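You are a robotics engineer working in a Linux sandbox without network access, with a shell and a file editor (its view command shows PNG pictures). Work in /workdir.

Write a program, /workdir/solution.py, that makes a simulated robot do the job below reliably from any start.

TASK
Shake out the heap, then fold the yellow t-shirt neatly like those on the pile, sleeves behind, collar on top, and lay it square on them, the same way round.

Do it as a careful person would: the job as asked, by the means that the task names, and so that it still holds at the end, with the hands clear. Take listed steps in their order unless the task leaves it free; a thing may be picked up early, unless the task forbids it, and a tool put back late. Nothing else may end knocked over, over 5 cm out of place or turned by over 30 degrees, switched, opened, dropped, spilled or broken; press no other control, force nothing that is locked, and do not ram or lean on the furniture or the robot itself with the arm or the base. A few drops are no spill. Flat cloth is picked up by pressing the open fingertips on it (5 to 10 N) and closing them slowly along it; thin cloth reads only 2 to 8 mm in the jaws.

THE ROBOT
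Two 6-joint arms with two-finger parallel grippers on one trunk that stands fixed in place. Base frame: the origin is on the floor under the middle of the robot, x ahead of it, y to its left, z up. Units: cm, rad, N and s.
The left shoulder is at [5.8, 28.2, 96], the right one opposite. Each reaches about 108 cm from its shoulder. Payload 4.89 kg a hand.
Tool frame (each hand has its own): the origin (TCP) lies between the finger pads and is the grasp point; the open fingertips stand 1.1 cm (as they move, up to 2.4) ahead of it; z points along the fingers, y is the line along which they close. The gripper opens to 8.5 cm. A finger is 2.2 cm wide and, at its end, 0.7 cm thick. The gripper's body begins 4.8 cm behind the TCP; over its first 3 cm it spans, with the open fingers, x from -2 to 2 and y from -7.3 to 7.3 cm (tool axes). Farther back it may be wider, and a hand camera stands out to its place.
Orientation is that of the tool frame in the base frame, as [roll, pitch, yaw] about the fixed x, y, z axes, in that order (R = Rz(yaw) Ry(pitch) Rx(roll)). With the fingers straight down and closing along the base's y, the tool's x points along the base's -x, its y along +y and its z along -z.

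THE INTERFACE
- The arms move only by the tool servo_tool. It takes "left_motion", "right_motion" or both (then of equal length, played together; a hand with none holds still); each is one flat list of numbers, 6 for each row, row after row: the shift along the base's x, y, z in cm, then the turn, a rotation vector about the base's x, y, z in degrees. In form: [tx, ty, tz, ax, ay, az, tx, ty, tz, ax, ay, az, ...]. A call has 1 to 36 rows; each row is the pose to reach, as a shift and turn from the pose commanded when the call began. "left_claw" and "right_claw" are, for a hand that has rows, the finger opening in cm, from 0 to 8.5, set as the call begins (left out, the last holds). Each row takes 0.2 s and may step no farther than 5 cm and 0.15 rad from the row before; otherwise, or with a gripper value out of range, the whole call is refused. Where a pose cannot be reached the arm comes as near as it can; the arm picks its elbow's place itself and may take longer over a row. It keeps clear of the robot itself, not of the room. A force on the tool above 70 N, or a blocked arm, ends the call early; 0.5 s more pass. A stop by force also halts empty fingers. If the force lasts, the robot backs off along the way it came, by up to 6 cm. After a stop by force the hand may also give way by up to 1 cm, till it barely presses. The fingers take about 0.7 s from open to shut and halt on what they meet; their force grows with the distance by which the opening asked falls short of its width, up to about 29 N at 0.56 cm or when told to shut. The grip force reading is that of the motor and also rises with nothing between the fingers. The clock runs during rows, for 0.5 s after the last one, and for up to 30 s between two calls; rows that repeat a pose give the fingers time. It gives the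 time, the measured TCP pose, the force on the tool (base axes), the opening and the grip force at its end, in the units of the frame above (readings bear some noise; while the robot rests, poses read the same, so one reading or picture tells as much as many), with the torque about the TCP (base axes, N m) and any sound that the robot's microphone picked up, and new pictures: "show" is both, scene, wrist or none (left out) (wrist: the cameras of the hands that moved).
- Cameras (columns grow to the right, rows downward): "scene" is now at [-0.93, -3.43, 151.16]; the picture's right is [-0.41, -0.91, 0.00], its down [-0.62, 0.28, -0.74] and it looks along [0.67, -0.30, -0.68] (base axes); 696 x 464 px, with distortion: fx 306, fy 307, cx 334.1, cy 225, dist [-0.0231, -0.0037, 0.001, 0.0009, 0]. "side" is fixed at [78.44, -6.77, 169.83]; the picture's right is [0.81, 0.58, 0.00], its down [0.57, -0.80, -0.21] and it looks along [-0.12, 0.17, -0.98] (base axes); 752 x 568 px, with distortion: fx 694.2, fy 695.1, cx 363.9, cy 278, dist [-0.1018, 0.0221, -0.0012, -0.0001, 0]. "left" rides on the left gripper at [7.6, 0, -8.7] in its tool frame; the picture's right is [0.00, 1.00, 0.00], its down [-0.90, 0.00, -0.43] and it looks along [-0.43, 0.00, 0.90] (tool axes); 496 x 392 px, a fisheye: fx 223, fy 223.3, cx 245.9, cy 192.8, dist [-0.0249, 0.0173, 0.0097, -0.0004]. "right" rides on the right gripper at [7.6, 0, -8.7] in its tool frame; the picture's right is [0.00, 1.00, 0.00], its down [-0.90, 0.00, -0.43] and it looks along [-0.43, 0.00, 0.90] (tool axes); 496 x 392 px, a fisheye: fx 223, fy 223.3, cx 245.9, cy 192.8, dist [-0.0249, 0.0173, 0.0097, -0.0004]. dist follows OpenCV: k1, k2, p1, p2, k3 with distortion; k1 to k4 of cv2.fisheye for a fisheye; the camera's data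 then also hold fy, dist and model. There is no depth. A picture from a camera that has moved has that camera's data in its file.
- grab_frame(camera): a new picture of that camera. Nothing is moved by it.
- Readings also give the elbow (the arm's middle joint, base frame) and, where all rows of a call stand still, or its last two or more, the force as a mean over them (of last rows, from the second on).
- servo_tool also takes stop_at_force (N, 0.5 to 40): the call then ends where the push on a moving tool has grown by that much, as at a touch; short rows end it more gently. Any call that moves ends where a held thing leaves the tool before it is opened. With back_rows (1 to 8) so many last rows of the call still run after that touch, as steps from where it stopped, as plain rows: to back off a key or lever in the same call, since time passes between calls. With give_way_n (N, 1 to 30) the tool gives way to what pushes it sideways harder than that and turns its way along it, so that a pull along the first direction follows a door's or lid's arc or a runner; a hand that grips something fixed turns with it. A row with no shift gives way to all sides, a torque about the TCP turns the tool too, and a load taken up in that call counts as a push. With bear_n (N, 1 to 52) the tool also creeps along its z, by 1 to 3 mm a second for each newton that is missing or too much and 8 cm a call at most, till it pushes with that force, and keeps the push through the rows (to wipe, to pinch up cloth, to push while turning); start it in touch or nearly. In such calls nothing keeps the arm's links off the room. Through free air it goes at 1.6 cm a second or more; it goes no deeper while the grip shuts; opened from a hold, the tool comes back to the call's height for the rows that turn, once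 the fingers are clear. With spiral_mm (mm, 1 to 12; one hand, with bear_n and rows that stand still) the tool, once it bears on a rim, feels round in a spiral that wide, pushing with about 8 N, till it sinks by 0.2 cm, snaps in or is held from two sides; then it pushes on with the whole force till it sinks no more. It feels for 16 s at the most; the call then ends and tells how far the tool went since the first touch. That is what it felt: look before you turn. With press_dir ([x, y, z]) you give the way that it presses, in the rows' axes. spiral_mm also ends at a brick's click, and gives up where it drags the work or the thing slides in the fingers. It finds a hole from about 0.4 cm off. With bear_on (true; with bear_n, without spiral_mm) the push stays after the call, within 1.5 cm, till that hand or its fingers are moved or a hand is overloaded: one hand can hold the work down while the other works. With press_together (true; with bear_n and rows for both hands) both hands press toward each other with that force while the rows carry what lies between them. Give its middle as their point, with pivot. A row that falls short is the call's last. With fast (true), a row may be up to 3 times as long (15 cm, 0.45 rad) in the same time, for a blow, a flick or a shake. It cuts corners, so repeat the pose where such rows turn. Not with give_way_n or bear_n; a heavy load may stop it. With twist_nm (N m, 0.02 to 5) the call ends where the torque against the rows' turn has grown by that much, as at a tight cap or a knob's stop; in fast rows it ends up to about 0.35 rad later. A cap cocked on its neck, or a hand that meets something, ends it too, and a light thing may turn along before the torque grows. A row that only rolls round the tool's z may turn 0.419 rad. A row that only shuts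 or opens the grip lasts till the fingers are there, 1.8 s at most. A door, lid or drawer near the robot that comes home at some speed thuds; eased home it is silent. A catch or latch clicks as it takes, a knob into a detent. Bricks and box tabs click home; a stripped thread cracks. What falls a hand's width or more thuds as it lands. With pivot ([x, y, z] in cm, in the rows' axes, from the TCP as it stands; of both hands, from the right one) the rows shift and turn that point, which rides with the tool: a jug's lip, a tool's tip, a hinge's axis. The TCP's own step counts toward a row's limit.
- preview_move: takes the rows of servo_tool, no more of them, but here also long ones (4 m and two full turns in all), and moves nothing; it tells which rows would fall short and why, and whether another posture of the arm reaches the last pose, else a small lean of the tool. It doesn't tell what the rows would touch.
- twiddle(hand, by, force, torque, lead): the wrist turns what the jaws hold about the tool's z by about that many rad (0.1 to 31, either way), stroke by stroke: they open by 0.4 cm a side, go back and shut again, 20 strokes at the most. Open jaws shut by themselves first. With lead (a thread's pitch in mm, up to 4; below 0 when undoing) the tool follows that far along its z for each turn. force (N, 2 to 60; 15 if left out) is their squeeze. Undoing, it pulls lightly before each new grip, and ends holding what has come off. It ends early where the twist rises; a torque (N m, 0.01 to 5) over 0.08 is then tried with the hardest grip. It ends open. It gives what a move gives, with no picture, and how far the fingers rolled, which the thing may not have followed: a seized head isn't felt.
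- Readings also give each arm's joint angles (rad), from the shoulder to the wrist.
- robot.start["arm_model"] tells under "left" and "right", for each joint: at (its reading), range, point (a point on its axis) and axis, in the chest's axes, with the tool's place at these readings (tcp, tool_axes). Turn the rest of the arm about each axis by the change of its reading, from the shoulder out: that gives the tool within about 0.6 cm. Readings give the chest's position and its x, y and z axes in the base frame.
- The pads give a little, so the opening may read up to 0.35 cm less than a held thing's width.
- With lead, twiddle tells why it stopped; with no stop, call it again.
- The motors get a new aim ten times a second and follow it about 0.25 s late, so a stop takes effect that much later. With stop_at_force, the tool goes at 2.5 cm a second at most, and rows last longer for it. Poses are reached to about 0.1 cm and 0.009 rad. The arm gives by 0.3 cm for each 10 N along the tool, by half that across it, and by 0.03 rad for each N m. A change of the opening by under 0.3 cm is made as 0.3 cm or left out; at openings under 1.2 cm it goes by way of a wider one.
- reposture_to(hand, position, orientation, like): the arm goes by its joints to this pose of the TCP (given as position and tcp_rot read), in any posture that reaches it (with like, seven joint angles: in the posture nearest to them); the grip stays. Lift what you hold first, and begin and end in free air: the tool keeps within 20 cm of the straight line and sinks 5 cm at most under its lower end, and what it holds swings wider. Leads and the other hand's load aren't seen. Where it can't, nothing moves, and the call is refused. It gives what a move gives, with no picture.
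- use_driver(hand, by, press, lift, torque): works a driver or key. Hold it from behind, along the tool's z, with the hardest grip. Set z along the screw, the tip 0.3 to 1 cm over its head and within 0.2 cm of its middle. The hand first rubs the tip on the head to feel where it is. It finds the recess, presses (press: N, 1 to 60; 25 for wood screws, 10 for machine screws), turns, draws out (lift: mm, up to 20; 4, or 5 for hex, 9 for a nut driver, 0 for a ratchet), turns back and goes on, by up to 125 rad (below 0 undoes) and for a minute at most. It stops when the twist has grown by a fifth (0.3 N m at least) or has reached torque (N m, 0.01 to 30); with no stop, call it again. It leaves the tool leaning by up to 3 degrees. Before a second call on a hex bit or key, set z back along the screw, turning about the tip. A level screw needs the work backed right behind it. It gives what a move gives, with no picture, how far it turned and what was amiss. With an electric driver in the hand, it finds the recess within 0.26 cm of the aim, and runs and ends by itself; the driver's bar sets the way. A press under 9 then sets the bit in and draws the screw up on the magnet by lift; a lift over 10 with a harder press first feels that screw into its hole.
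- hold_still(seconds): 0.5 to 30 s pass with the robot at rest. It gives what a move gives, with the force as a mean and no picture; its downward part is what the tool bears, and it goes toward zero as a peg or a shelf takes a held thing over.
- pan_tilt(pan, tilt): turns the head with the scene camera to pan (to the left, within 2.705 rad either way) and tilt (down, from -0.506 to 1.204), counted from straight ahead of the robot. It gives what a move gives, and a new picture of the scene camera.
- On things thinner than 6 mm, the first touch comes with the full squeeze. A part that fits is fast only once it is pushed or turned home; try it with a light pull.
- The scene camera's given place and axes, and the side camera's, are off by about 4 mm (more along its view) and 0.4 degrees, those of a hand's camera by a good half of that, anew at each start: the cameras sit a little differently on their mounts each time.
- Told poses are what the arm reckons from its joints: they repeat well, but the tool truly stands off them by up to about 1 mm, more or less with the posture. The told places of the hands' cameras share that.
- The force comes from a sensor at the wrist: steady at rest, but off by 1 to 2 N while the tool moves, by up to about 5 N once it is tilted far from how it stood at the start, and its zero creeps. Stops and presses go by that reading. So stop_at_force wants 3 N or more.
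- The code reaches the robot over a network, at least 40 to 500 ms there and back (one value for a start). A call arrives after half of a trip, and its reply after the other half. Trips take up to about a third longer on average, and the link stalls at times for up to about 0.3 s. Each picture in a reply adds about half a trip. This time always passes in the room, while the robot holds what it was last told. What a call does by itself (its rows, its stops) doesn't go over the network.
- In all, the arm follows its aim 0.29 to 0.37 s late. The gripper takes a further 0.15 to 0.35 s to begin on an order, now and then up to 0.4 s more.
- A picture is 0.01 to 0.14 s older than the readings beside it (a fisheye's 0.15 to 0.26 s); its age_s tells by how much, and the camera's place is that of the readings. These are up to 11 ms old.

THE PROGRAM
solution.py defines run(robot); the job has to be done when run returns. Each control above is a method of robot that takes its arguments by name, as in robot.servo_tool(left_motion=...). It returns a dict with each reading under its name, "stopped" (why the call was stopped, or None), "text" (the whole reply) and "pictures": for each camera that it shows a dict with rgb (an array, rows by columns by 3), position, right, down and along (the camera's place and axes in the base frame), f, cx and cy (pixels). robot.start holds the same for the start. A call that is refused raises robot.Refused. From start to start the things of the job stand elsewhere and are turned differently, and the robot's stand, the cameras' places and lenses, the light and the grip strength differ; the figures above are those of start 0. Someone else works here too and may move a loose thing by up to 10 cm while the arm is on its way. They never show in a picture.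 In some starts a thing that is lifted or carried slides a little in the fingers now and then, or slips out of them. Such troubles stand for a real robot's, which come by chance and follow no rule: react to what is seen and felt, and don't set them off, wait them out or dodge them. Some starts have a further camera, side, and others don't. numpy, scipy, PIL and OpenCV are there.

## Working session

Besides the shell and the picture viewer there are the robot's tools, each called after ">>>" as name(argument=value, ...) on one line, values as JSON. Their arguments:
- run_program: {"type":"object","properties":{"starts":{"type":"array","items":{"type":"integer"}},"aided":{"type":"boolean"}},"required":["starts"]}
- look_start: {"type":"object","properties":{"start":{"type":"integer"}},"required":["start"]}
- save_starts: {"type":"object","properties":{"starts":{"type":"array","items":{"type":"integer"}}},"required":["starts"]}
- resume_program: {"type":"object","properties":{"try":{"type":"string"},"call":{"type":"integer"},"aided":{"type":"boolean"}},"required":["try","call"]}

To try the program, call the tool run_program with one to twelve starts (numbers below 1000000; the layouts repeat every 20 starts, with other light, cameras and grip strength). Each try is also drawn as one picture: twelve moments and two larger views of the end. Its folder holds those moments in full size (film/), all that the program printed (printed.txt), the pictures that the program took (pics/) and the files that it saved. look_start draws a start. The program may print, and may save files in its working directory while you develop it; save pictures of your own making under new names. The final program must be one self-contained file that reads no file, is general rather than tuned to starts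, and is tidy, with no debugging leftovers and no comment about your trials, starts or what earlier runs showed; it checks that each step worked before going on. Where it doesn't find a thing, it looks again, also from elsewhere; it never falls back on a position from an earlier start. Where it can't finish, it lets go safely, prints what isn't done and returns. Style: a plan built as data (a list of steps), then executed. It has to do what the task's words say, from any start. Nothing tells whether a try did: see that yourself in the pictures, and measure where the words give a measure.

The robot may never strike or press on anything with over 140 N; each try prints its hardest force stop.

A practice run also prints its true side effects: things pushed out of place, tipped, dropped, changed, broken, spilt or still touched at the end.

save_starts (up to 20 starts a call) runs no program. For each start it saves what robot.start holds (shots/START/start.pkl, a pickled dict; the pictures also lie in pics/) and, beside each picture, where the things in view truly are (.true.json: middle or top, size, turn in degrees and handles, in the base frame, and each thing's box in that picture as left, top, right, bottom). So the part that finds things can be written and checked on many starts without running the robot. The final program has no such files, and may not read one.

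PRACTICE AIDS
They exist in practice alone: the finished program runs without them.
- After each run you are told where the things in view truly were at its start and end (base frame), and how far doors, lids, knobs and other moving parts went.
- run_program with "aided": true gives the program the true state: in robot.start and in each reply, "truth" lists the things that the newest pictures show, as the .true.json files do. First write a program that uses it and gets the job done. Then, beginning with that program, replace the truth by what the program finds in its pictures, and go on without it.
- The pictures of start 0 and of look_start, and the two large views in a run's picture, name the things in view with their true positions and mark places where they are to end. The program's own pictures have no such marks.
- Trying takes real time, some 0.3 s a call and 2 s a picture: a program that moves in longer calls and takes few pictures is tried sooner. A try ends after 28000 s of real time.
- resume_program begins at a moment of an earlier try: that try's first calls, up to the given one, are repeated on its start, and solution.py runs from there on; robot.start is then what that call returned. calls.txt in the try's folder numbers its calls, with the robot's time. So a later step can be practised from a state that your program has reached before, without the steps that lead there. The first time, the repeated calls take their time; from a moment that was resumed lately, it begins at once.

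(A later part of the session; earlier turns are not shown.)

```bash
cd /workdir; cat src/g_job.py
```

```text
# ---------------------------------------------------------------- the job

FOLD = np.array([9.5, 9.1])    # how far from the middle the strip's edges are to lie, at the hem and at the collar
TOP_HALF = 24.0                # from the collar's tips to where the strip is folded
HAND_GAP = 12.6                # between the hands that lift the strip
CONE = np.array([(0, -2), (9, 20), (8, 44), (-9, 44), (-10, 20)])
FLAT = mirrored([(17.6, 0), (17.6, 26), (20, 34), (14, 44), (6, 48)])
MOST_MOVES = 30
MOST_LAYINGS = 4


def trailing(run, drop):
    """The course that lays out cloth which hangs down by `drop` over a distance `run`."""
    return [(run, drop + 1), (run - 3, run - 1), (5, 5.2), (0, 1.2)]


def folding_effort(hands, place):
    """How awkward tucking the sides and lifting the strip are, with the shirt at a place."""
    tucks = [hands.effort(place(np.array([side * 9, 43])), place(np.array([side * 10, 2])), True) for side in SIDES]
    return tucks, hands.effort(place(np.array([-8, 23])), place(np.array([8, 23])))


def draping(hands, point, closing, **details):
    """One hand lifts the shirt, shakes it and drapes it at full length."""
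    def sequel(place):
        return hands.effort(place(np.array([0, 41])), place(np.zeros(2)))

    return Move(np.array([point]), [closing], np.zeros((1, 2)), CONE, trailing(48, 50), 56.0, sequel,
                shake=True, pace=3.5, **details)


def flattening(hands, points, closing, marks, run, **details):
    """Both hands lift the shirt by one end, shake it and lay it face up."""
    def sequel(place):
        tucks, lift = folding_effort(hands, place)
        return 1.5 * np.minimum(*tucks) + 0.2 * lift

    return Move(points, [closing] * 2, marks, FLAT, trailing(run, 45), 52, sequel, stretch=7, shake=True, **details)


def shake_out(job, shirt):
    """One hand takes an end that sticks out of the heap."""
    tips = shirt.tips() + [(corner, -20.0) for corner in shirt.corners()]
    ranked = sorted(tips, key=lambda tip: 0.5 * tip[0][0] - min(tip[1], 2.5))
    ranked = [tip for tip, _ in ranked if job.room.off_pile(tip) > 2.5]
    first = job.missed % max(len(ranked), 1)
    return [draping(job.hands, tip + 1.7 * unit(shirt.centre - tip), bearing(shirt.centre - tip) + 90, cost=40.0 * rank)
            for rank, tip in enumerate((ranked[first:] + ranked[:first])[:3])]


def spread(job, shirt):
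    """Both hands take the ends of the draped shirt, or two corners of a half open one that they did not just hold."""
    corners = shirt.corners()
    if length(corners[0] - corners[1]) < 33:
        return []

    def sequel(place):
        return 0.7 * job.hands.effort(place(np.array([-16, 1])), place(np.array([16, 1])))

    def holding(ends, half, outline, run, drop, cost):
        points, inwards = zip(*(shirt.inset(end, 1.8) for end in ends))
        return Move(np.array(points), np.add(inwards, 90), np.array([(-half, 34), (half, 34)]), mirrored(outline),
                    trailing(run, drop), drop + 8, sequel, stretch=55 - 2 * half, shake=True, cost=cost)

    if shirt.area < 800 and job.tried[1] == job.missed:
        ends = sorted(corners[:2], key=lambda end: -(end - shirt.centre) @ across(shirt.centre))
        return [holding(ends, 25, [(17.6, 0), (17.6, 28), (27, 31), (27, 36)], run, 34, 34 - run) for run in (34, 29)]
    return [holding(ends, 22, [(19, -2), (25, 36)], 36, 42, 0) for ends in itertools.permutations(corners, 2)
            if length(ends[0] - ends[1]) > 15 and length(np.array(ends)[:, None] - job.let_go).min(1).max() > 9]


def lay_flat(job, shirt):
    """Both hands take the corners of the hem. To turn the shirt over they pinch along the hem, which leaves no lip."""
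    if shirt.skirt is None:
        return []
    across_it, up = shirt.skirt.into(shirt.outline).T
    face = -1 if shirt.print is None and up.max() > 41 else 1
    points = np.array([shirt.inset(shirt.outline[np.argmax(side * across_it - 1.1 * up)], 2.4)[0] for side in SIDES])
    marks = np.array([(face * side * 15.8, 1.7) for side in SIDES])
    closing = bearing(points[0] - points[1]) + 90 * (face > 0)
    return [flattening(job.hands, points, closing, marks, run, cost=cost) for run, cost in ((45, 0), (41, 25))]


def tucked(shirt, side):
    """Whether a side of a flat shirt is folded under along a straight line at the right place."""
    line, bulge = shirt.edge(side)
    return bulge < 1.3 and (abs(line - FOLD) < [3.3, 2.1]).all()


def fold_line(shirt, side, distances):
    """Where to pinch near hem and shoulder, as nearly at distances from the middle as there is cloth."""
    spots = []
    for end, level in enumerate((2.4, shirt.size - 4.6)):
        present = side * shirt.extent(shirt.front, level, 0)[int(side > 0)][0]
        aside = side * min(distances[end], present - 1.0)
        spots.append((aside, shirt.extent(shirt.front, aside, 1)[end][0] + (2.2, -2.4)[end]))
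    spots = np.array(spots)
    return spots if spots[0, 1] < 6.5 and spots[1, 1] > shirt.size - 8 and min(side * spots[:, 0]) > 6.0 else None


def tuck_first_side(job, shirt):
    """Lifted along the fold and laid down again, the shirt drags that side and its sleeve under itself."""
    moves = []
    for side in SIDES if shirt.front else ():
        wanted = FOLD - 0.5
        marks = fold_line(shirt, side, wanted)
        if marks is None:
            continue

        def sequel(place, side=side):
            tucks, lift = folding_effort(job.hands, place)
            return tucks[SIDES.index(-side)] + 1.3 * lift

        outline = np.array([(11, 0), (10, 46), (6, 48), (-6, 48), (-22, 39), (-22, 29), (-17.6, 27), (-17.6, 0)])
        course = [(29, 35), (24, 22), (14, 9), (10, 4.5), (5, 3.2), (0, 1.0)]
        cost = 8.0 * (shirt.edge(side)[1] < 1.3) + (wanted - side * marks[:, 0]) @ [10, 30]
        moves.append(Move(shirt.front.out(marks), [shirt.front.yaw + 90] * 2, marks, outline * [side, 1], course, 42.0,
                          sequel, opening=4.8, stretch=5.5, pace=2.6, cost=cost))
    return moves


def tuck_second_side(job, shirt):
    """The other fold is lifted just enough for its side to swing under."""
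    moves = []
    for side in SIDES if shirt.front else ():
        wanted = FOLD - [0.7, 0.3] * (shirt.edge(-side)[0] - FOLD) + 0.1
        line, bulge = shirt.edge(side)
        spots = fold_line(shirt, side, wanted)
        if tucked(shirt, -side) and (line - wanted).max() + bulge > 2.0 and spots is not None:
            outline = mirrored([(FOLD[0], 0), (FOLD[1], SHIRT_LENGTH)])
            course = [(4.0, 6), (14.8, 15.0), (12.0, 8.7), (9.0, 4.5), (4.3, 3.2), (0, 1.0)]
            moves.append(Move(shirt.front.out(spots), [shirt.front.yaw + 90] * 2, spots - [1.1 * side, 0], outline,
                              course, target=shirt.front, opening=3.8, slide=tuple(-1.7 * side * shirt.front.axes[0]),
                              stretch=2.0, pace=2.2))
    return moves


def fold_onto_pile(job, shirt):
    """Lifted by its middle, the strip folds in half; it is trailed onto the pile with the chest up."""
    if not (shirt.front and all(tucked(shirt, side) for side in SIDES)):
        return []
    left, right = (shirt.edge(side)[0] for side in (-1, 1))
    excess = left + right - 2 * FOLD
    if excess.max() > 2.6 or excess.min() < -2.0 or abs(left - right)[1] > 3.0:
        return []
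    job.measure_pile()
    hem, collar = shirt.front.out(np.column_stack([(right - left) / 2, [0, shirt.size]]))
    strip = Frame(collar - TOP_HALF * unit(collar - hem), bearing(collar - hem))
    marks = np.array([(-HAND_GAP / 2, 0), (HAND_GAP / 2, 0)])
    rise = job.room.pile_top - job.room.height
    course = [(back, height + rise) for back, height in ((24.5, 25), (22, 20), (13, 12), (4.5, 4.8), (0, 1.9))]
    return [Move(strip.out(marks), [strip.yaw] * 2, marks, box([20, 24]) + [0, 9], course, 26 + rise,
                 target=Frame(job.pile.out([0, -8.2]), job.pile.yaw), opening=5.0, stacked=True, pace=2.3)]


def take_back_by_shoulders(job):
    """A shirt that has come to lie badly on the pile is lifted off by its shoulders and laid flat."""
    if job.result is None:
        return []
    across_it, up = job.pile.into(job.room.board.out(job.result.bounds)).T
    marks = np.array([(-7.5, 44.0), (7.5, 44.0)])
    points = job.pile.out(marks + [across_it.mean(), up.max() - SHIRT_LENGTH])
    return [flattening(job.hands, points, job.pile.yaw, marks, 45, level=job.room.pile_top - job.room.height + 0.8)]


def take_back(job):
    """One hand takes the shirt off the pile, each time by another spot."""
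    room = job.room
    spot = np.roll([(6, 5), (0, -6), (-6, 5)], job.missed, 0)[0]
    return [draping(job.hands, room.board.out(spot), room.board.yaw + turn, level=room.pile_top - room.height + 0.8)
            for turn in (0, 90)]


@dataclass
class Step:
    name: str
    moves: object           # the moves that would do this step; none if the shirt is not ready for it
    tries: int              # how often it is tried before the job goes back to an earlier step
    off_pile: object = None  # the moves that do it if the shirt lies on the pile


PLAN = [
    Step("shake out the heap", shake_out, MOST_MOVES, take_back),
    Step("spread the shirt", spread, 5),
    Step("lay it flat, face up", lay_flat, 3, take_back_by_shoulders),
    Step("fold one side and its sleeve behind", tuck_first_side, 4),
    Step("fold the other side behind", tuck_second_side, 2),
    Step("fold it in half onto the pile", fold_onto_pile, 3),
]


class Job:
    """Works through the plan: after each move a look at the shirt tells which step it is ready for."""

    def __init__(self, robot):
        self.body = Body(robot)
        self.eyes = Eyes(self.body)
        self.room = self.hands = self.pile = self.model = self.result = None
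        self.tried = [0] * len(PLAN)
        self.reached = self.missed = self.layings = 0
        self.let_go = None

    def begin(self):
        """Finds the table, the pile and the heap."""
        sights = self.eyes.find_room()
        self.room, self.hands = self.body.room, Hands(self.body, self.eyes)
        found = [(sight.grid, self.eyes.cloth_in(sight)) for sight in sights]
        middles = [grid.points[mask].mean(0) for grid, mask in found if mask is not None]
        return (np.median(middles, 0) if middles else self.room.board.origin + [30, 0]) + box([32, 32])

    def measure_pile(self):
        """Finds the middle of the pile's top shirt and which way its collar points."""
        self.model = self.eyes.view_pile(-0.6, 0.5, (0, 0))
        middle, board = self.model.bounds.mean(0), self.room.board
        turned = self.model.mark is not None and self.model.mark[1] > middle[1]
        self.pile = Frame(board.out(middle), board.yaw + 180 * turned)

    def choose(self, shirt):
        """The latest step of the plan that the shirt is ready for and that the arms can do."""
        if shirt is None and self.let_go is None:
            raise Setback("the heap is not to be seen")
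        for number, step in reversed(list(enumerate(PLAN[:1] if self.let_go is None else PLAN))):
            if self.tried[number] < step.tries and (shirt or step.off_pile):
                choice = self.hands.plan(step.moves(self, shirt) if shirt else step.off_pile(self))
                if choice:
                    return number, *choice
        raise Setback("the shirt is out of reach")

    def recover(self):
        """After a setback the hands let go; cloth that still hangs from one is draped on the table first."""
        body, hands, outline = self.body, self.hands, None
        hanging = [hand for hand in hands.held() if body.pose(hand)[2] > self.room.height + 12][:1]
        hands.let_go([hand for hand in HANDS if hand not in hanging and body.width(hand) < 6.0], 4.0)
        for hand in hanging:
            pose = body.pose(hand)
            move = draping(hands, pose[:2], pose[3] + 90)
            _, centre, angle = hands.places(move, {hand: move.marks[0]})[0]
            way = Way({hand: pose}, centre, angle, 1.0, 0.0, Frame(centre, angle + 90))
            outline, self.let_go, self.tried[1:] = way.place.out(move.outline), way.ends(), [0] * (len(PLAN) - 1)
            try:
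                body.transit(hands.lifting(move, way)[-1])
                hands.lay(move, way)
            except Setback:
                hands.let_go([hand], 4.0)
        return outline

    def lies_well(self):
        """Whether the shirt lies square within the pile's edges, with nothing sticking out and its print like theirs."""
        corners = self.room.board.into(self.pile.out([(-9, 7), (9, 7)]))
        model, top = self.model, self.eyes.view_pile(1.5, 12, *corners)
        self.result, outward = top, np.array([[-1], [1]])
        beyond, jutting = outward * (top.bounds - model.bounds), outward * (top.bounds - top.bulk)
        if top.mark is None or (model.mark is not None and length(top.mark - model.mark) > 4.0):
            return False
        return (beyond < [2.4, 2.9]).all() and (beyond.sum(0) < [3.0, 3.8]).all() and (jutting < [1.5, 2.2]).all()

    def work(self):
        outline = self.begin()
        for _ in range(MOST_MOVES):
            try:
                shirt = self.eyes.find_shirt(outline)
                outline = spaced(shirt.outline, 6.0) if shirt else outline
                self.reached, move, way = self.choose(shirt)
                self.tried[self.reached:] = [self.tried[self.reached] + 1] + [0] * (len(PLAN) - self.reached - 1)
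                way = self.hands.make(shirt, move, way)
                self.missed, self.let_go, outline = 0, way.ends(), way.place.out(move.outline)
                if self.reached == len(PLAN) - 1:
                    self.tried, self.layings = [0] * len(PLAN), self.layings + 1
                    if self.lies_well():
                        return True
                    if self.layings == MOST_LAYINGS:
                        break
            except Setback as setback:
                print(f"{PLAN[self.reached].name}: {setback}")
                self.missed += 1
                draped = self.recover()
                outline = outline if draped is None else draped
                if self.missed > 5:
                    break
        return False


def run(robot):
    job = Job(robot)
    try:
        if job.work():
            return
    except Setback as setback:
        print(setback)
    print("Not done:", "; ".join(step.name for step in PLAN[job.reached:]))
```

```bash
cd /workdir; cat src/a_head.py src/b_arm.py
```

```text
"""Shakes out a t-shirt, folds it and lays it on the pile of folded ones.

The shirt is spread face up, each side is tucked under along a line from hem to
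shoulder, and the strip is lifted by its middle, so that the hem falls behind the
chest, and laid on the pile. After each move a hand's camera shows how it lies.

Lengths are in cm and angles in degrees, in the base frame. A hand's pose is
[x, y, z, yaw, tilt x, tilt y]: the fingers point down and close across the
heading `yaw`, and then the whole hand leans so that they point toward `tilt`.
"""
import heapq
import itertools
from contextlib import suppress
from dataclasses import dataclass, replace

import cv2
import numpy as np
from scipy import ndimage, optimize
from scipy.spatial.transform import Rotation

HANDS = ("left", "right")


class Setback(Exception):
    """A step did not work; another look may find a way on."""


def heading(degrees):
    angle = np.radians(degrees)
    return np.stack([np.cos(angle), np.sin(angle)], -1)


def bearing(vector):
    vector = np.asarray(vector)
    return np.degrees(np.arctan2(vector[..., 1], vector[..., 0]))


def wrap(degrees, period=360.0):
    return (degrees + period / 2) % period - period / 2


def length(vector):
    return np.linalg.norm(vector, axis=-1)


def unit(vector):
    return vector / (length(vector)[..., None] + 1e-9)


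def across(vector):
    """The vector turned a quarter to the left."""
    return np.stack([-vector[..., 1], vector[..., 0]], -1)


def lattice(*ranges):
    """All combinations of some values, one in each row."""
    return np.stack(np.meshgrid(*ranges, indexing="ij"), -1).reshape(-1, len(ranges))


def at_height(points, height):
    return np.concatenate([points, np.full(np.shape(points)[:-1] + (1,), height)], -1)


def spaced(polygon, gap, closed=True):
    """Points evenly along a polygon's edges."""
    corners = np.vstack([polygon, polygon[:1]]) if closed else np.asarray(polygon)
    run = np.concatenate([[0], np.cumsum(length(np.diff(corners, axis=0)))])
    marks = np.linspace(0, run[-1], max(int(run[-1] / gap), 3), endpoint=not closed)
    return np.stack([np.interp(marks, run, corners[:, k]) for k in range(2)], 1)


def box(size):
    return np.array([(-1, -1), (1, -1), (1, 1), (-1, 1)]) * np.asarray(size) / 2


class Frame:
    """Axes on the table: the second runs along a heading, the first to the right of that."""

    def __init__(self, origin, yaw):
        self.origin, self.yaw = np.asarray(origin, float), float(yaw)
        self.axes = np.array([-across(heading(yaw)), heading(yaw)])

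    def out(self, points):
        return self.origin + np.asarray(points, float) @ self.axes

    def into(self, points):
        return (points - self.origin) @ self.axes.T


# ---------------------------------------------------------------- the arms

UPPER_ARM, FOREARM, WRIST_LINK, HAND_LENGTH = 42.5, 39.2, 10.0, 24.2
SHOULDER_OFFSET, WRIST_OFFSET = 13.8, 13.3
LEAST_SPAN, LEAST_RADIUS = 14.0, 25.5
LEANS = np.array(sorted(np.arange(-30.0, 86.0, 3.0), key=abs))


def tool_axes(poses):
    way, tilt = heading(poses[..., 3]), poses[..., 4:]
    angle, axis = np.radians(length(tilt))[..., None], at_height(-across(unit(tilt)), 0.0)
    upright = at_height(-way, 0.0), at_height(across(way), 0.0), at_height(0 * way, -1.0)
    return [v * np.cos(angle) + np.cross(axis, v) * np.sin(angle)
            + axis * (axis * v).sum(-1, keepdims=True) * (1 - np.cos(angle)) for v in upright]


class Arm:
    """Where an arm's links are for a pose of its hand, with the elbow up."""

    def __init__(self, start, hand):
        self.side = 1.0 if hand == "left" else -1.0
        self.base = np.add(start["arm_model"][hand]["point"][0], start["chest position"])

    def azimuth(self, point):
        return bearing(np.asarray(point)[..., :2] - self.base[:2])

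    def reach(self, points, height, most_lean):
        """How far inside the arm's reach points at a height are, if the hand may lean outward."""
        lean = np.radians(np.linspace(0, most_lean, 12))
        rise = height - self.base[2] + HAND_LENGTH * np.cos(lean) - WRIST_LINK * np.sin(lean)
        wrist = np.sqrt(np.maximum((UPPER_ARM + FOREARM - 1) ** 2 - rise ** 2, 0)) + WRIST_LINK * np.cos(lean)
        farthest = (np.hypot(wrist, WRIST_OFFSET) + HAND_LENGTH * np.sin(lean)).max()
        radius = length(points - self.base[:2])
        return np.minimum(farthest - radius, radius - LEAST_RADIUS - 2)

    def wrist(self, poses):
        """The wrist's two joints, the arm's plane, and the reach that is left."""
        x, _, z = tool_axes(poses)
        outer = poses[..., :3] - HAND_LENGTH * z
        radius = np.maximum(length((outer - self.base)[..., :2]), WRIST_OFFSET + 1)
        turn = self.azimuth(outer) + self.side * np.degrees(np.arcsin(WRIST_OFFSET / radius))
        normal = at_height(across(heading(turn)), 0.0)
        link = np.cross(z, normal)
        bend = length(link)
        link = unit(link)
        inner = outer - WRIST_LINK * link
        span = length(inner + self.side * WRIST_OFFSET * normal - self.base)
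        spare = np.minimum.reduce([
            UPPER_ARM + FOREARM - 0.8 - span, span - LEAST_SPAN, radius - LEAST_RADIUS, 40 * (bend - 0.5),
            150 * ((x * -link).sum(-1) + 0.96), 88 - length(poses[..., 4:])])
        return outer, inner, normal, spare

    def least_lean(self, poses, spare=1.0):
        """The poses, leaning as much more, outward or inward, as it takes to reach them."""
        poses = np.array(poses, float)
        flat = poses.reshape(-1, 6)
        short = self.wrist(flat)[3] < spare
        trials = np.repeat(flat[short, None], len(LEANS), 1)
        trials[..., 4:] += LEANS[:, None] * heading(self.azimuth(trials))
        flat[short] = trials[np.arange(len(trials)), np.argmax(np.minimum(self.wrist(trials)[3], spare), 1)]
        return poses

    def balls(self, poses):
        """Spheres that cover the arm: their centres and radii."""
        x, y, z = tool_axes(poses)
        outer, inner, normal, _ = self.wrist(poses)
        inward = -self.side * normal
        hinge = inner - WRIST_OFFSET * inward
        span = np.minimum(length(hinge - self.base), UPPER_ARM + FOREARM)[..., None]
        way = unit(hinge - self.base)
        along = (span ** 2 + UPPER_ARM ** 2 - FOREARM ** 2) / (2 * span)
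        rise = np.sqrt(np.maximum(UPPER_ARM ** 2 - along ** 2, 0))
        elbow = self.base + along * way + rise * np.cross(way, normal)
        shoulder, knee = self.base + SHOULDER_OFFSET * inward, elbow + SHOULDER_OFFSET * inward
        tcp = poses[..., :3]
        parts = [(shoulder + (knee - shoulder) * k / 7, {0: 8.8, 7: 7.4}.get(k, 7.2)) for k in range(8)]
        parts += [(self.base + 0 * tcp, 9.0), (knee + 2 * inward, 6.2), (elbow + 6 * inward, 6.2)]
        parts += [(elbow + (hinge - elbow) * k / 7, 6.2 if k == 0 else 4.6) for k in range(8)]
        parts += [(hinge - 2 * inward, 4.5), ((hinge + inner) / 2, 4.3),
                  (inner + 0.2 * (inner - outer), 4.6), ((inner + outer) / 2, 4.3)]
        parts += [(tcp - back * z, 4.6) for back in (26, 20, 15)] + [(tcp - 10 * z, 3.9)]
        parts += [(tcp - 15 * z - 4 * x, 2.6), (tcp - 9.8 * z + 8.1 * x, 3.2)]
        parts += [(tcp - 6.5 * z + side * 4.7 * y, 2.5) for side in (1, -1)]
        parts += [(tcp - 1.0 * z + side * 1.5 * y, 1.3) for side in (1, -1)]
        return np.stack([p for p, _ in parts], -2), np.array([r for _, r in parts])


@dataclass
class Room:
    """The table, the wall behind it, the pile on its board and whatever else lies about."""
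    height: float
    front: float
    back: float
    right: float
    left: float
    board: Frame
    board_size: np.ndarray
    pile_top: float
    clutter: np.ndarray

    def off_pile(self, points):
        out = abs(self.board.into(points[..., :2])) - self.board_size / 2
        return length(np.maximum(out, 0)) + np.minimum(out.max(-1), 0)

    def off_things(self, points):
        gaps = [length(points - thing) - 3.0 for thing in self.clutter]
        return np.minimum.reduce([self.off_pile(points), *gaps])

    def inside(self, points):
        x, y = points[..., 0], points[..., 1]
        return np.minimum.reduce([x - self.front, self.back - x, y - self.right, self.left - y])

    def clearance(self, centres, radii):
        above, beside = centres[..., 2] - self.pile_top - 1.0, self.off_pile(centres) - 0.8
        pile = np.where(beside > 0, np.hypot(beside, np.maximum(above, 0)), above)
        gaps = np.minimum.reduce([centres[..., 2] - self.height, self.back - 2 - centres[..., 0], pile])
        return (gaps - radii).min(-1)


def by_hand(keys):
    return {hand: [key[hand] for key in keys] for hand in keys[0]}


class Body:
    """Both arms: builds paths, checks them and plays them on the robot."""

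    def __init__(self, robot):
        self.robot, self.state = robot, robot.start
        self.arms = {hand: Arm(robot.start, hand) for hand in HANDS}
        self.room = None

    def call(self, name, **arguments):
        try:
            reply = getattr(self.robot, name)(**arguments)
        except self.robot.Refused as refusal:
            raise Setback(f"the robot refused: {refusal}") from None
        if "left_position" in reply:
            self.state = reply
        return reply

    def turn(self, hand):
        return Rotation.from_euler("xyz", self.state[hand + "_tcp_rot"])

    def pose(self, hand):
        _, y, z = self.turn(hand).as_matrix().T
        place = self.state[hand + "_position"]
        tilt = np.degrees(np.arccos(np.clip(-z[2], -1, 1))) * unit(z[:2])
        y = Rotation.from_rotvec([*across(tilt), 0], degrees=True).apply(y)
        azimuth = self.arms[hand].azimuth(place)
        return np.array([*place, azimuth + wrap(bearing(y) - 90 - azimuth), *tilt])

    def poses(self, hands=HANDS):
        return {hand: self.pose(hand) for hand in hands}

    def width(self, hand):
        return self.state[hand + "_width"]

    def options(self, hand, point, yaw, stiff, level):
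        """The best poses at a point that are in reach and clear of the room, and their costs.

        `stiff` is how many degrees of lean one degree off the yaw is worth. With `level`
        both fingertips stay at the same height."""
        arm = self.arms[hand]
        if level:
            twist, lean = lattice(np.arange(-90, 91, 7.5), np.arange(-25, 46, 5.0)).T
            tilt = lean[:, None] * heading(yaw + twist)
        else:
            twist, lean, way = lattice(np.arange(-90, 91, 30.0), np.arange(0, 86, 6.0), np.arange(0, 360, 30.0)).T
            twist, lean, way = (values[(lean > 0) | (way == 0)] for values in (twist, lean, way))
            tilt = lean[:, None] * heading(arm.azimuth(point) + way)
        trials = np.column_stack([np.tile(point, (len(tilt), 1)), yaw + twist, tilt])
        reach = arm.wrist(trials)[3] - 1e3 * (abs(trials[:, 3] - arm.azimuth(point)) > 165)
        cost = stiff * abs(twist) + abs(lean) + 25 * np.maximum(1.0 - reach, 0) + 1e3 * (reach < 0)
        order = np.argsort(cost)[:48]
        trials, cost = trials[order], cost[order]
        if self.room is not None:
            gaps = self.room.clearance(*arm.balls(trials))
            cost += (gaps < 0) * (500 - 50 * gaps)
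        order = np.argsort(cost)
        return trials[order], cost[order]

    def stances(self, points, yaws, stiff=2.0, level=False):
        """The best poses for one or both hands that keep the arms off each other."""
        choices = {hand: self.options(hand, point, yaws[hand], stiff, level) for hand, point in points.items()}
        poses = {hand: trials[0] for hand, (trials, _) in choices.items()}
        if len(poses) == 1 or self.apart(poses["left"], poses["right"]) > 0.5:
            return poses
        (lefts, left_cost), (rights, right_cost) = choices["left"], choices["right"]
        gaps = self.apart(lefts[:, None], rights[None])
        cost = left_cost[:, None] + right_cost + 60 * np.maximum(0.5 - gaps, 0)
        i, j = np.unravel_index(cost.argmin(), cost.shape)
        return {"left": lefts[i], "right": rights[j]}

    def apart(self, left, right):
        """The room that poses of the two hands leave between the arms."""
        (a, a_radii), (b, b_radii) = self.arms["left"].balls(left), self.arms["right"].balls(right)
        square = (a * a).sum(-1)[..., None] + (b * b).sum(-1)[..., None, :] - 2 * a @ np.swapaxes(b, -1, -2)
        return (np.sqrt(np.maximum(square, 0)) - a_radii[:, None] - b_radii).min((-2, -1)) - 2.5

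    def route(self, keys, begin=None, step=4.7, swing=7.8):
        """Rows through key poses (a list for each hand), at most a step apart."""
        begin = begin or self.poses()
        hands = list(keys)
        knots = np.stack([np.array([begin[hand], *keys[hand]], float) for hand in hands], 1)
        shares = np.linspace(0, 1, 9)[1:, None, None]
        fine = np.concatenate([knots[:1]] + [a + (b - a) * shares for a, b in zip(knots, knots[1:])])
        for i, hand in enumerate(hands):
            fine[1:-1, i] = self.arms[hand].least_lean(fine[1:-1, i], 0.3)
        change = np.diff(fine, axis=0)
        turned = abs(change[..., 3]) + length(change[..., 4:])
        need = np.maximum(length(change[..., :3]) / step, turned / swing).max(1).reshape(-1, 8) + 1e-6
        need *= (np.ceil(need.sum(1) - 0.02).clip(1) / need.sum(1))[:, None]
        clock = np.concatenate([[0], np.cumsum(need)])
        ticks = np.arange(1, round(clock[-1]) + 1)
        return {hand: np.stack([np.interp(ticks, clock, fine[:, i, k]) for k in range(6)], 1)
                for i, hand in enumerate(hands)}

    def margin(self, rows, begin=None, caution=0.0):
        """The least room that is left along the rows: below zero they cannot be played."""
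        begin = begin or self.poses()
        gaps = [0.7 * (self.apart(*(rows.get(hand, begin[hand][None]) for hand in HANDS)).min() - caution)]
        for hand, poses in rows.items():
            gaps.append(self.arms[hand].wrist(poses)[3].min())
            if self.room is not None:
                gaps.append(self.room.clearance(*self.arms[hand].balls(poses)).min())
        return min(gaps)

    def course_margin(self, keys):
        """The margin along key poses from the first on, with a hand that has none parked."""
        begin = {**{hand: self.parked(hand) for hand in HANDS}, **keys[0]}
        return self.margin(self.route(by_hand(keys), begin, step=7.0, swing=15.0), begin)

    def play(self, rows, show=None, **options):
        count = len(next(iter(rows.values())))
        for first in range(0, count, 36):
            for hand, poses in rows.items():
                poses = poses[first:first + 36]
                turns = Rotation.from_matrix(np.stack(tool_axes(poses), -1)) * self.turn(hand).inv()
                shifts = poses[:, :3] - self.state[hand + "_position"]
                options[hand + "_motion"] = np.hstack([shifts, turns.as_rotvec(degrees=True)]).ravel().tolist()
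            if show and first + 36 >= count:
                options["show"] = show
            reply = self.call("servo_tool", **options)
            if reply["stopped"]:
                break
            if any(length(self.pose(hand)[:3] - poses[:first + 36][-1, :3]) > 2.0 for hand, poses in rows.items()):
                raise Setback("a move fell short")
        return reply

    def go(self, keys, step=4.7, claw=None, rest=0, **options):
        """Moves through key poses (each for one or both hands); a setback if the hands don't arrive."""
        rows = self.route(by_hand(keys), step=step)
        rows = {hand: np.vstack([poses] + [poses[-1]] * rest) for hand, poses in rows.items()}
        if claw is not None:
            options.update({hand + "_claw": claw for hand in rows})
        reply = self.play(rows, **options)
        if reply["stopped"]:
            raise Setback("a move was stopped: " + reply["stopped"])
        return reply

    def nudge(self, hands, shift=(0.0, 0.0), rows=1, claw=None, **options):
        """Shifts hands a little along the table, or holds them still."""
        for hand in hands:
            options[hand + "_motion"] = [float(value) for k in range(1, rows + 1)
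                                         for value in (*np.multiply(shift, k / rows), 0, 0, 0, 0)]
            if claw is not None:
                options[hand + "_claw"] = claw
        return self.call("servo_tool", **options)

    def above(self, poses, rise):
        return {hand: self.arms[hand].least_lean(pose + [0, 0, rise, 0, 0, 0]) for hand, pose in poses.items()}

    def parked(self, hand):
        yaw = 35.0 if hand == "left" else -5.0
        return np.array([*(self.arms[hand].base[:2] + 52 * heading(yaw)), 108.0, yaw, 0.0, 0.0])

    def stations(self, hand, begin, goal):
        """Where an empty hand may pass: over its start, over its goal, and at places to its own side."""
        arm, floor = self.arms[hand], self.room.height + 14 if self.room is not None else 0.0
        ends = [np.array([*pose[:2], max(pose[2], floor), *pose[3:]]) for pose in (begin, goal)]
        asides = [[*(pose[:2] + 20 * arm.side * across(heading(arm.azimuth(pose)))), pose[2] + 8, pose[3], 0, 0]
                  for pose in ends]
        return arm.least_lean([*ends, self.parked(hand), *asides])

    def way_to(self, goals, caution):
        """Key poses that take both hands to their goals by the shortest clear way."""
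        begin = self.poses()
        stations = [self.stations(hand, begin[hand], goals[hand]) for hand in HANDS]
        rows = [np.maximum(length(gaps[..., :3]) / 4.7, length(gaps[..., 3:]) / 7.8)
                for gaps in (poses[:, None] - poses for poses in stations)]

        def key(node):
            return {hand: poses[k] for hand, poses, k in zip(HANDS, stations, node)}

        def time(a, b):
            return 1 + max(rows[0][a[0], b[0]], rows[1][a[1], b[1]])

        def squeeze_between(a, b):
            margin = self.margin(self.route(by_hand([key(b)]), key(a)), key(a), caution)
            given = [self.margin({}, key(end), caution) for end in {a, b} & {(0, 0), goal}]
            return max(min([0.0, *given]) - margin - 0.2, 0)

        nodes, goal = set(itertools.product(range(len(stations[0])), repeat=2)), (1, 1)
        queue = [(0.0, 0.0, [(0, 0)], 0.0)]
        while True:
            guess, cost, path, squeeze = heapq.heappop(queue)
            if path[-1] not in nodes:
                continue
            if squeeze < 0:
                squeeze = squeeze_between(*path[-2:])
                heapq.heappush(queue, (guess + 60 * squeeze, cost + 60 * squeeze, path, squeeze))
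            elif squeeze > 1.5 + caution:
                raise Setback("there is no clear way for the arms")
            elif path[-1] == goal:
                break
            else:
                nodes.remove(path[-1])
                for node in nodes:
                    reached = cost + time(path[-1], node)
                    heapq.heappush(queue, (reached + time(node, goal) - (node == goal), reached, path + [node], -1.0))
        keys = [begin]
        for poses in (*map(key, path), goals):
            if max(abs(poses[hand] - keys[-1][hand]).max() for hand in HANDS) > 0.3:
                keys.append(poses)
        return keys[1:] or [goals]

    def part(self):
        """Moves the arms a little off each other."""
        shifts = np.pad(lattice([-6, 0, 6], [-6, 0, 6], [1.5, 5]), ((0, 0), (0, 3)))
        trials, cramped = [], []
        for hand, arm in self.arms.items():
            trials.append(arm.least_lean(self.pose(hand) + shifts))
            gaps = [arm.wrist(trials[-1])[3]] + [room.clearance(*arm.balls(trials[-1])) for room in [self.room] if room]
            cramped.append(-np.min(gaps, 0).clip(None, 0))
        merit = self.apart(trials[0][:, None], trials[1][None]) - 20 * np.add.outer(*cramped)
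        best = np.unravel_index(merit.argmax(), merit.shape)
        with suppress(Setback):
            self.go([{hand: poses[k] for hand, poses, k in zip(HANDS, trials, best)}])

    def transit(self, goals, **options):
        """Takes the hands to their goals, by a wider way if the first is blocked; one that has no goal parks."""
        goals = {hand: goals.get(hand, self.parked(hand)) for hand in HANDS}
        for caution in (0.0, 3.0):
            with suppress(Setback):
                return self.go(self.way_to(goals, caution), **options)
            self.part()
        raise Setback("there is no clear way for the arms")
```

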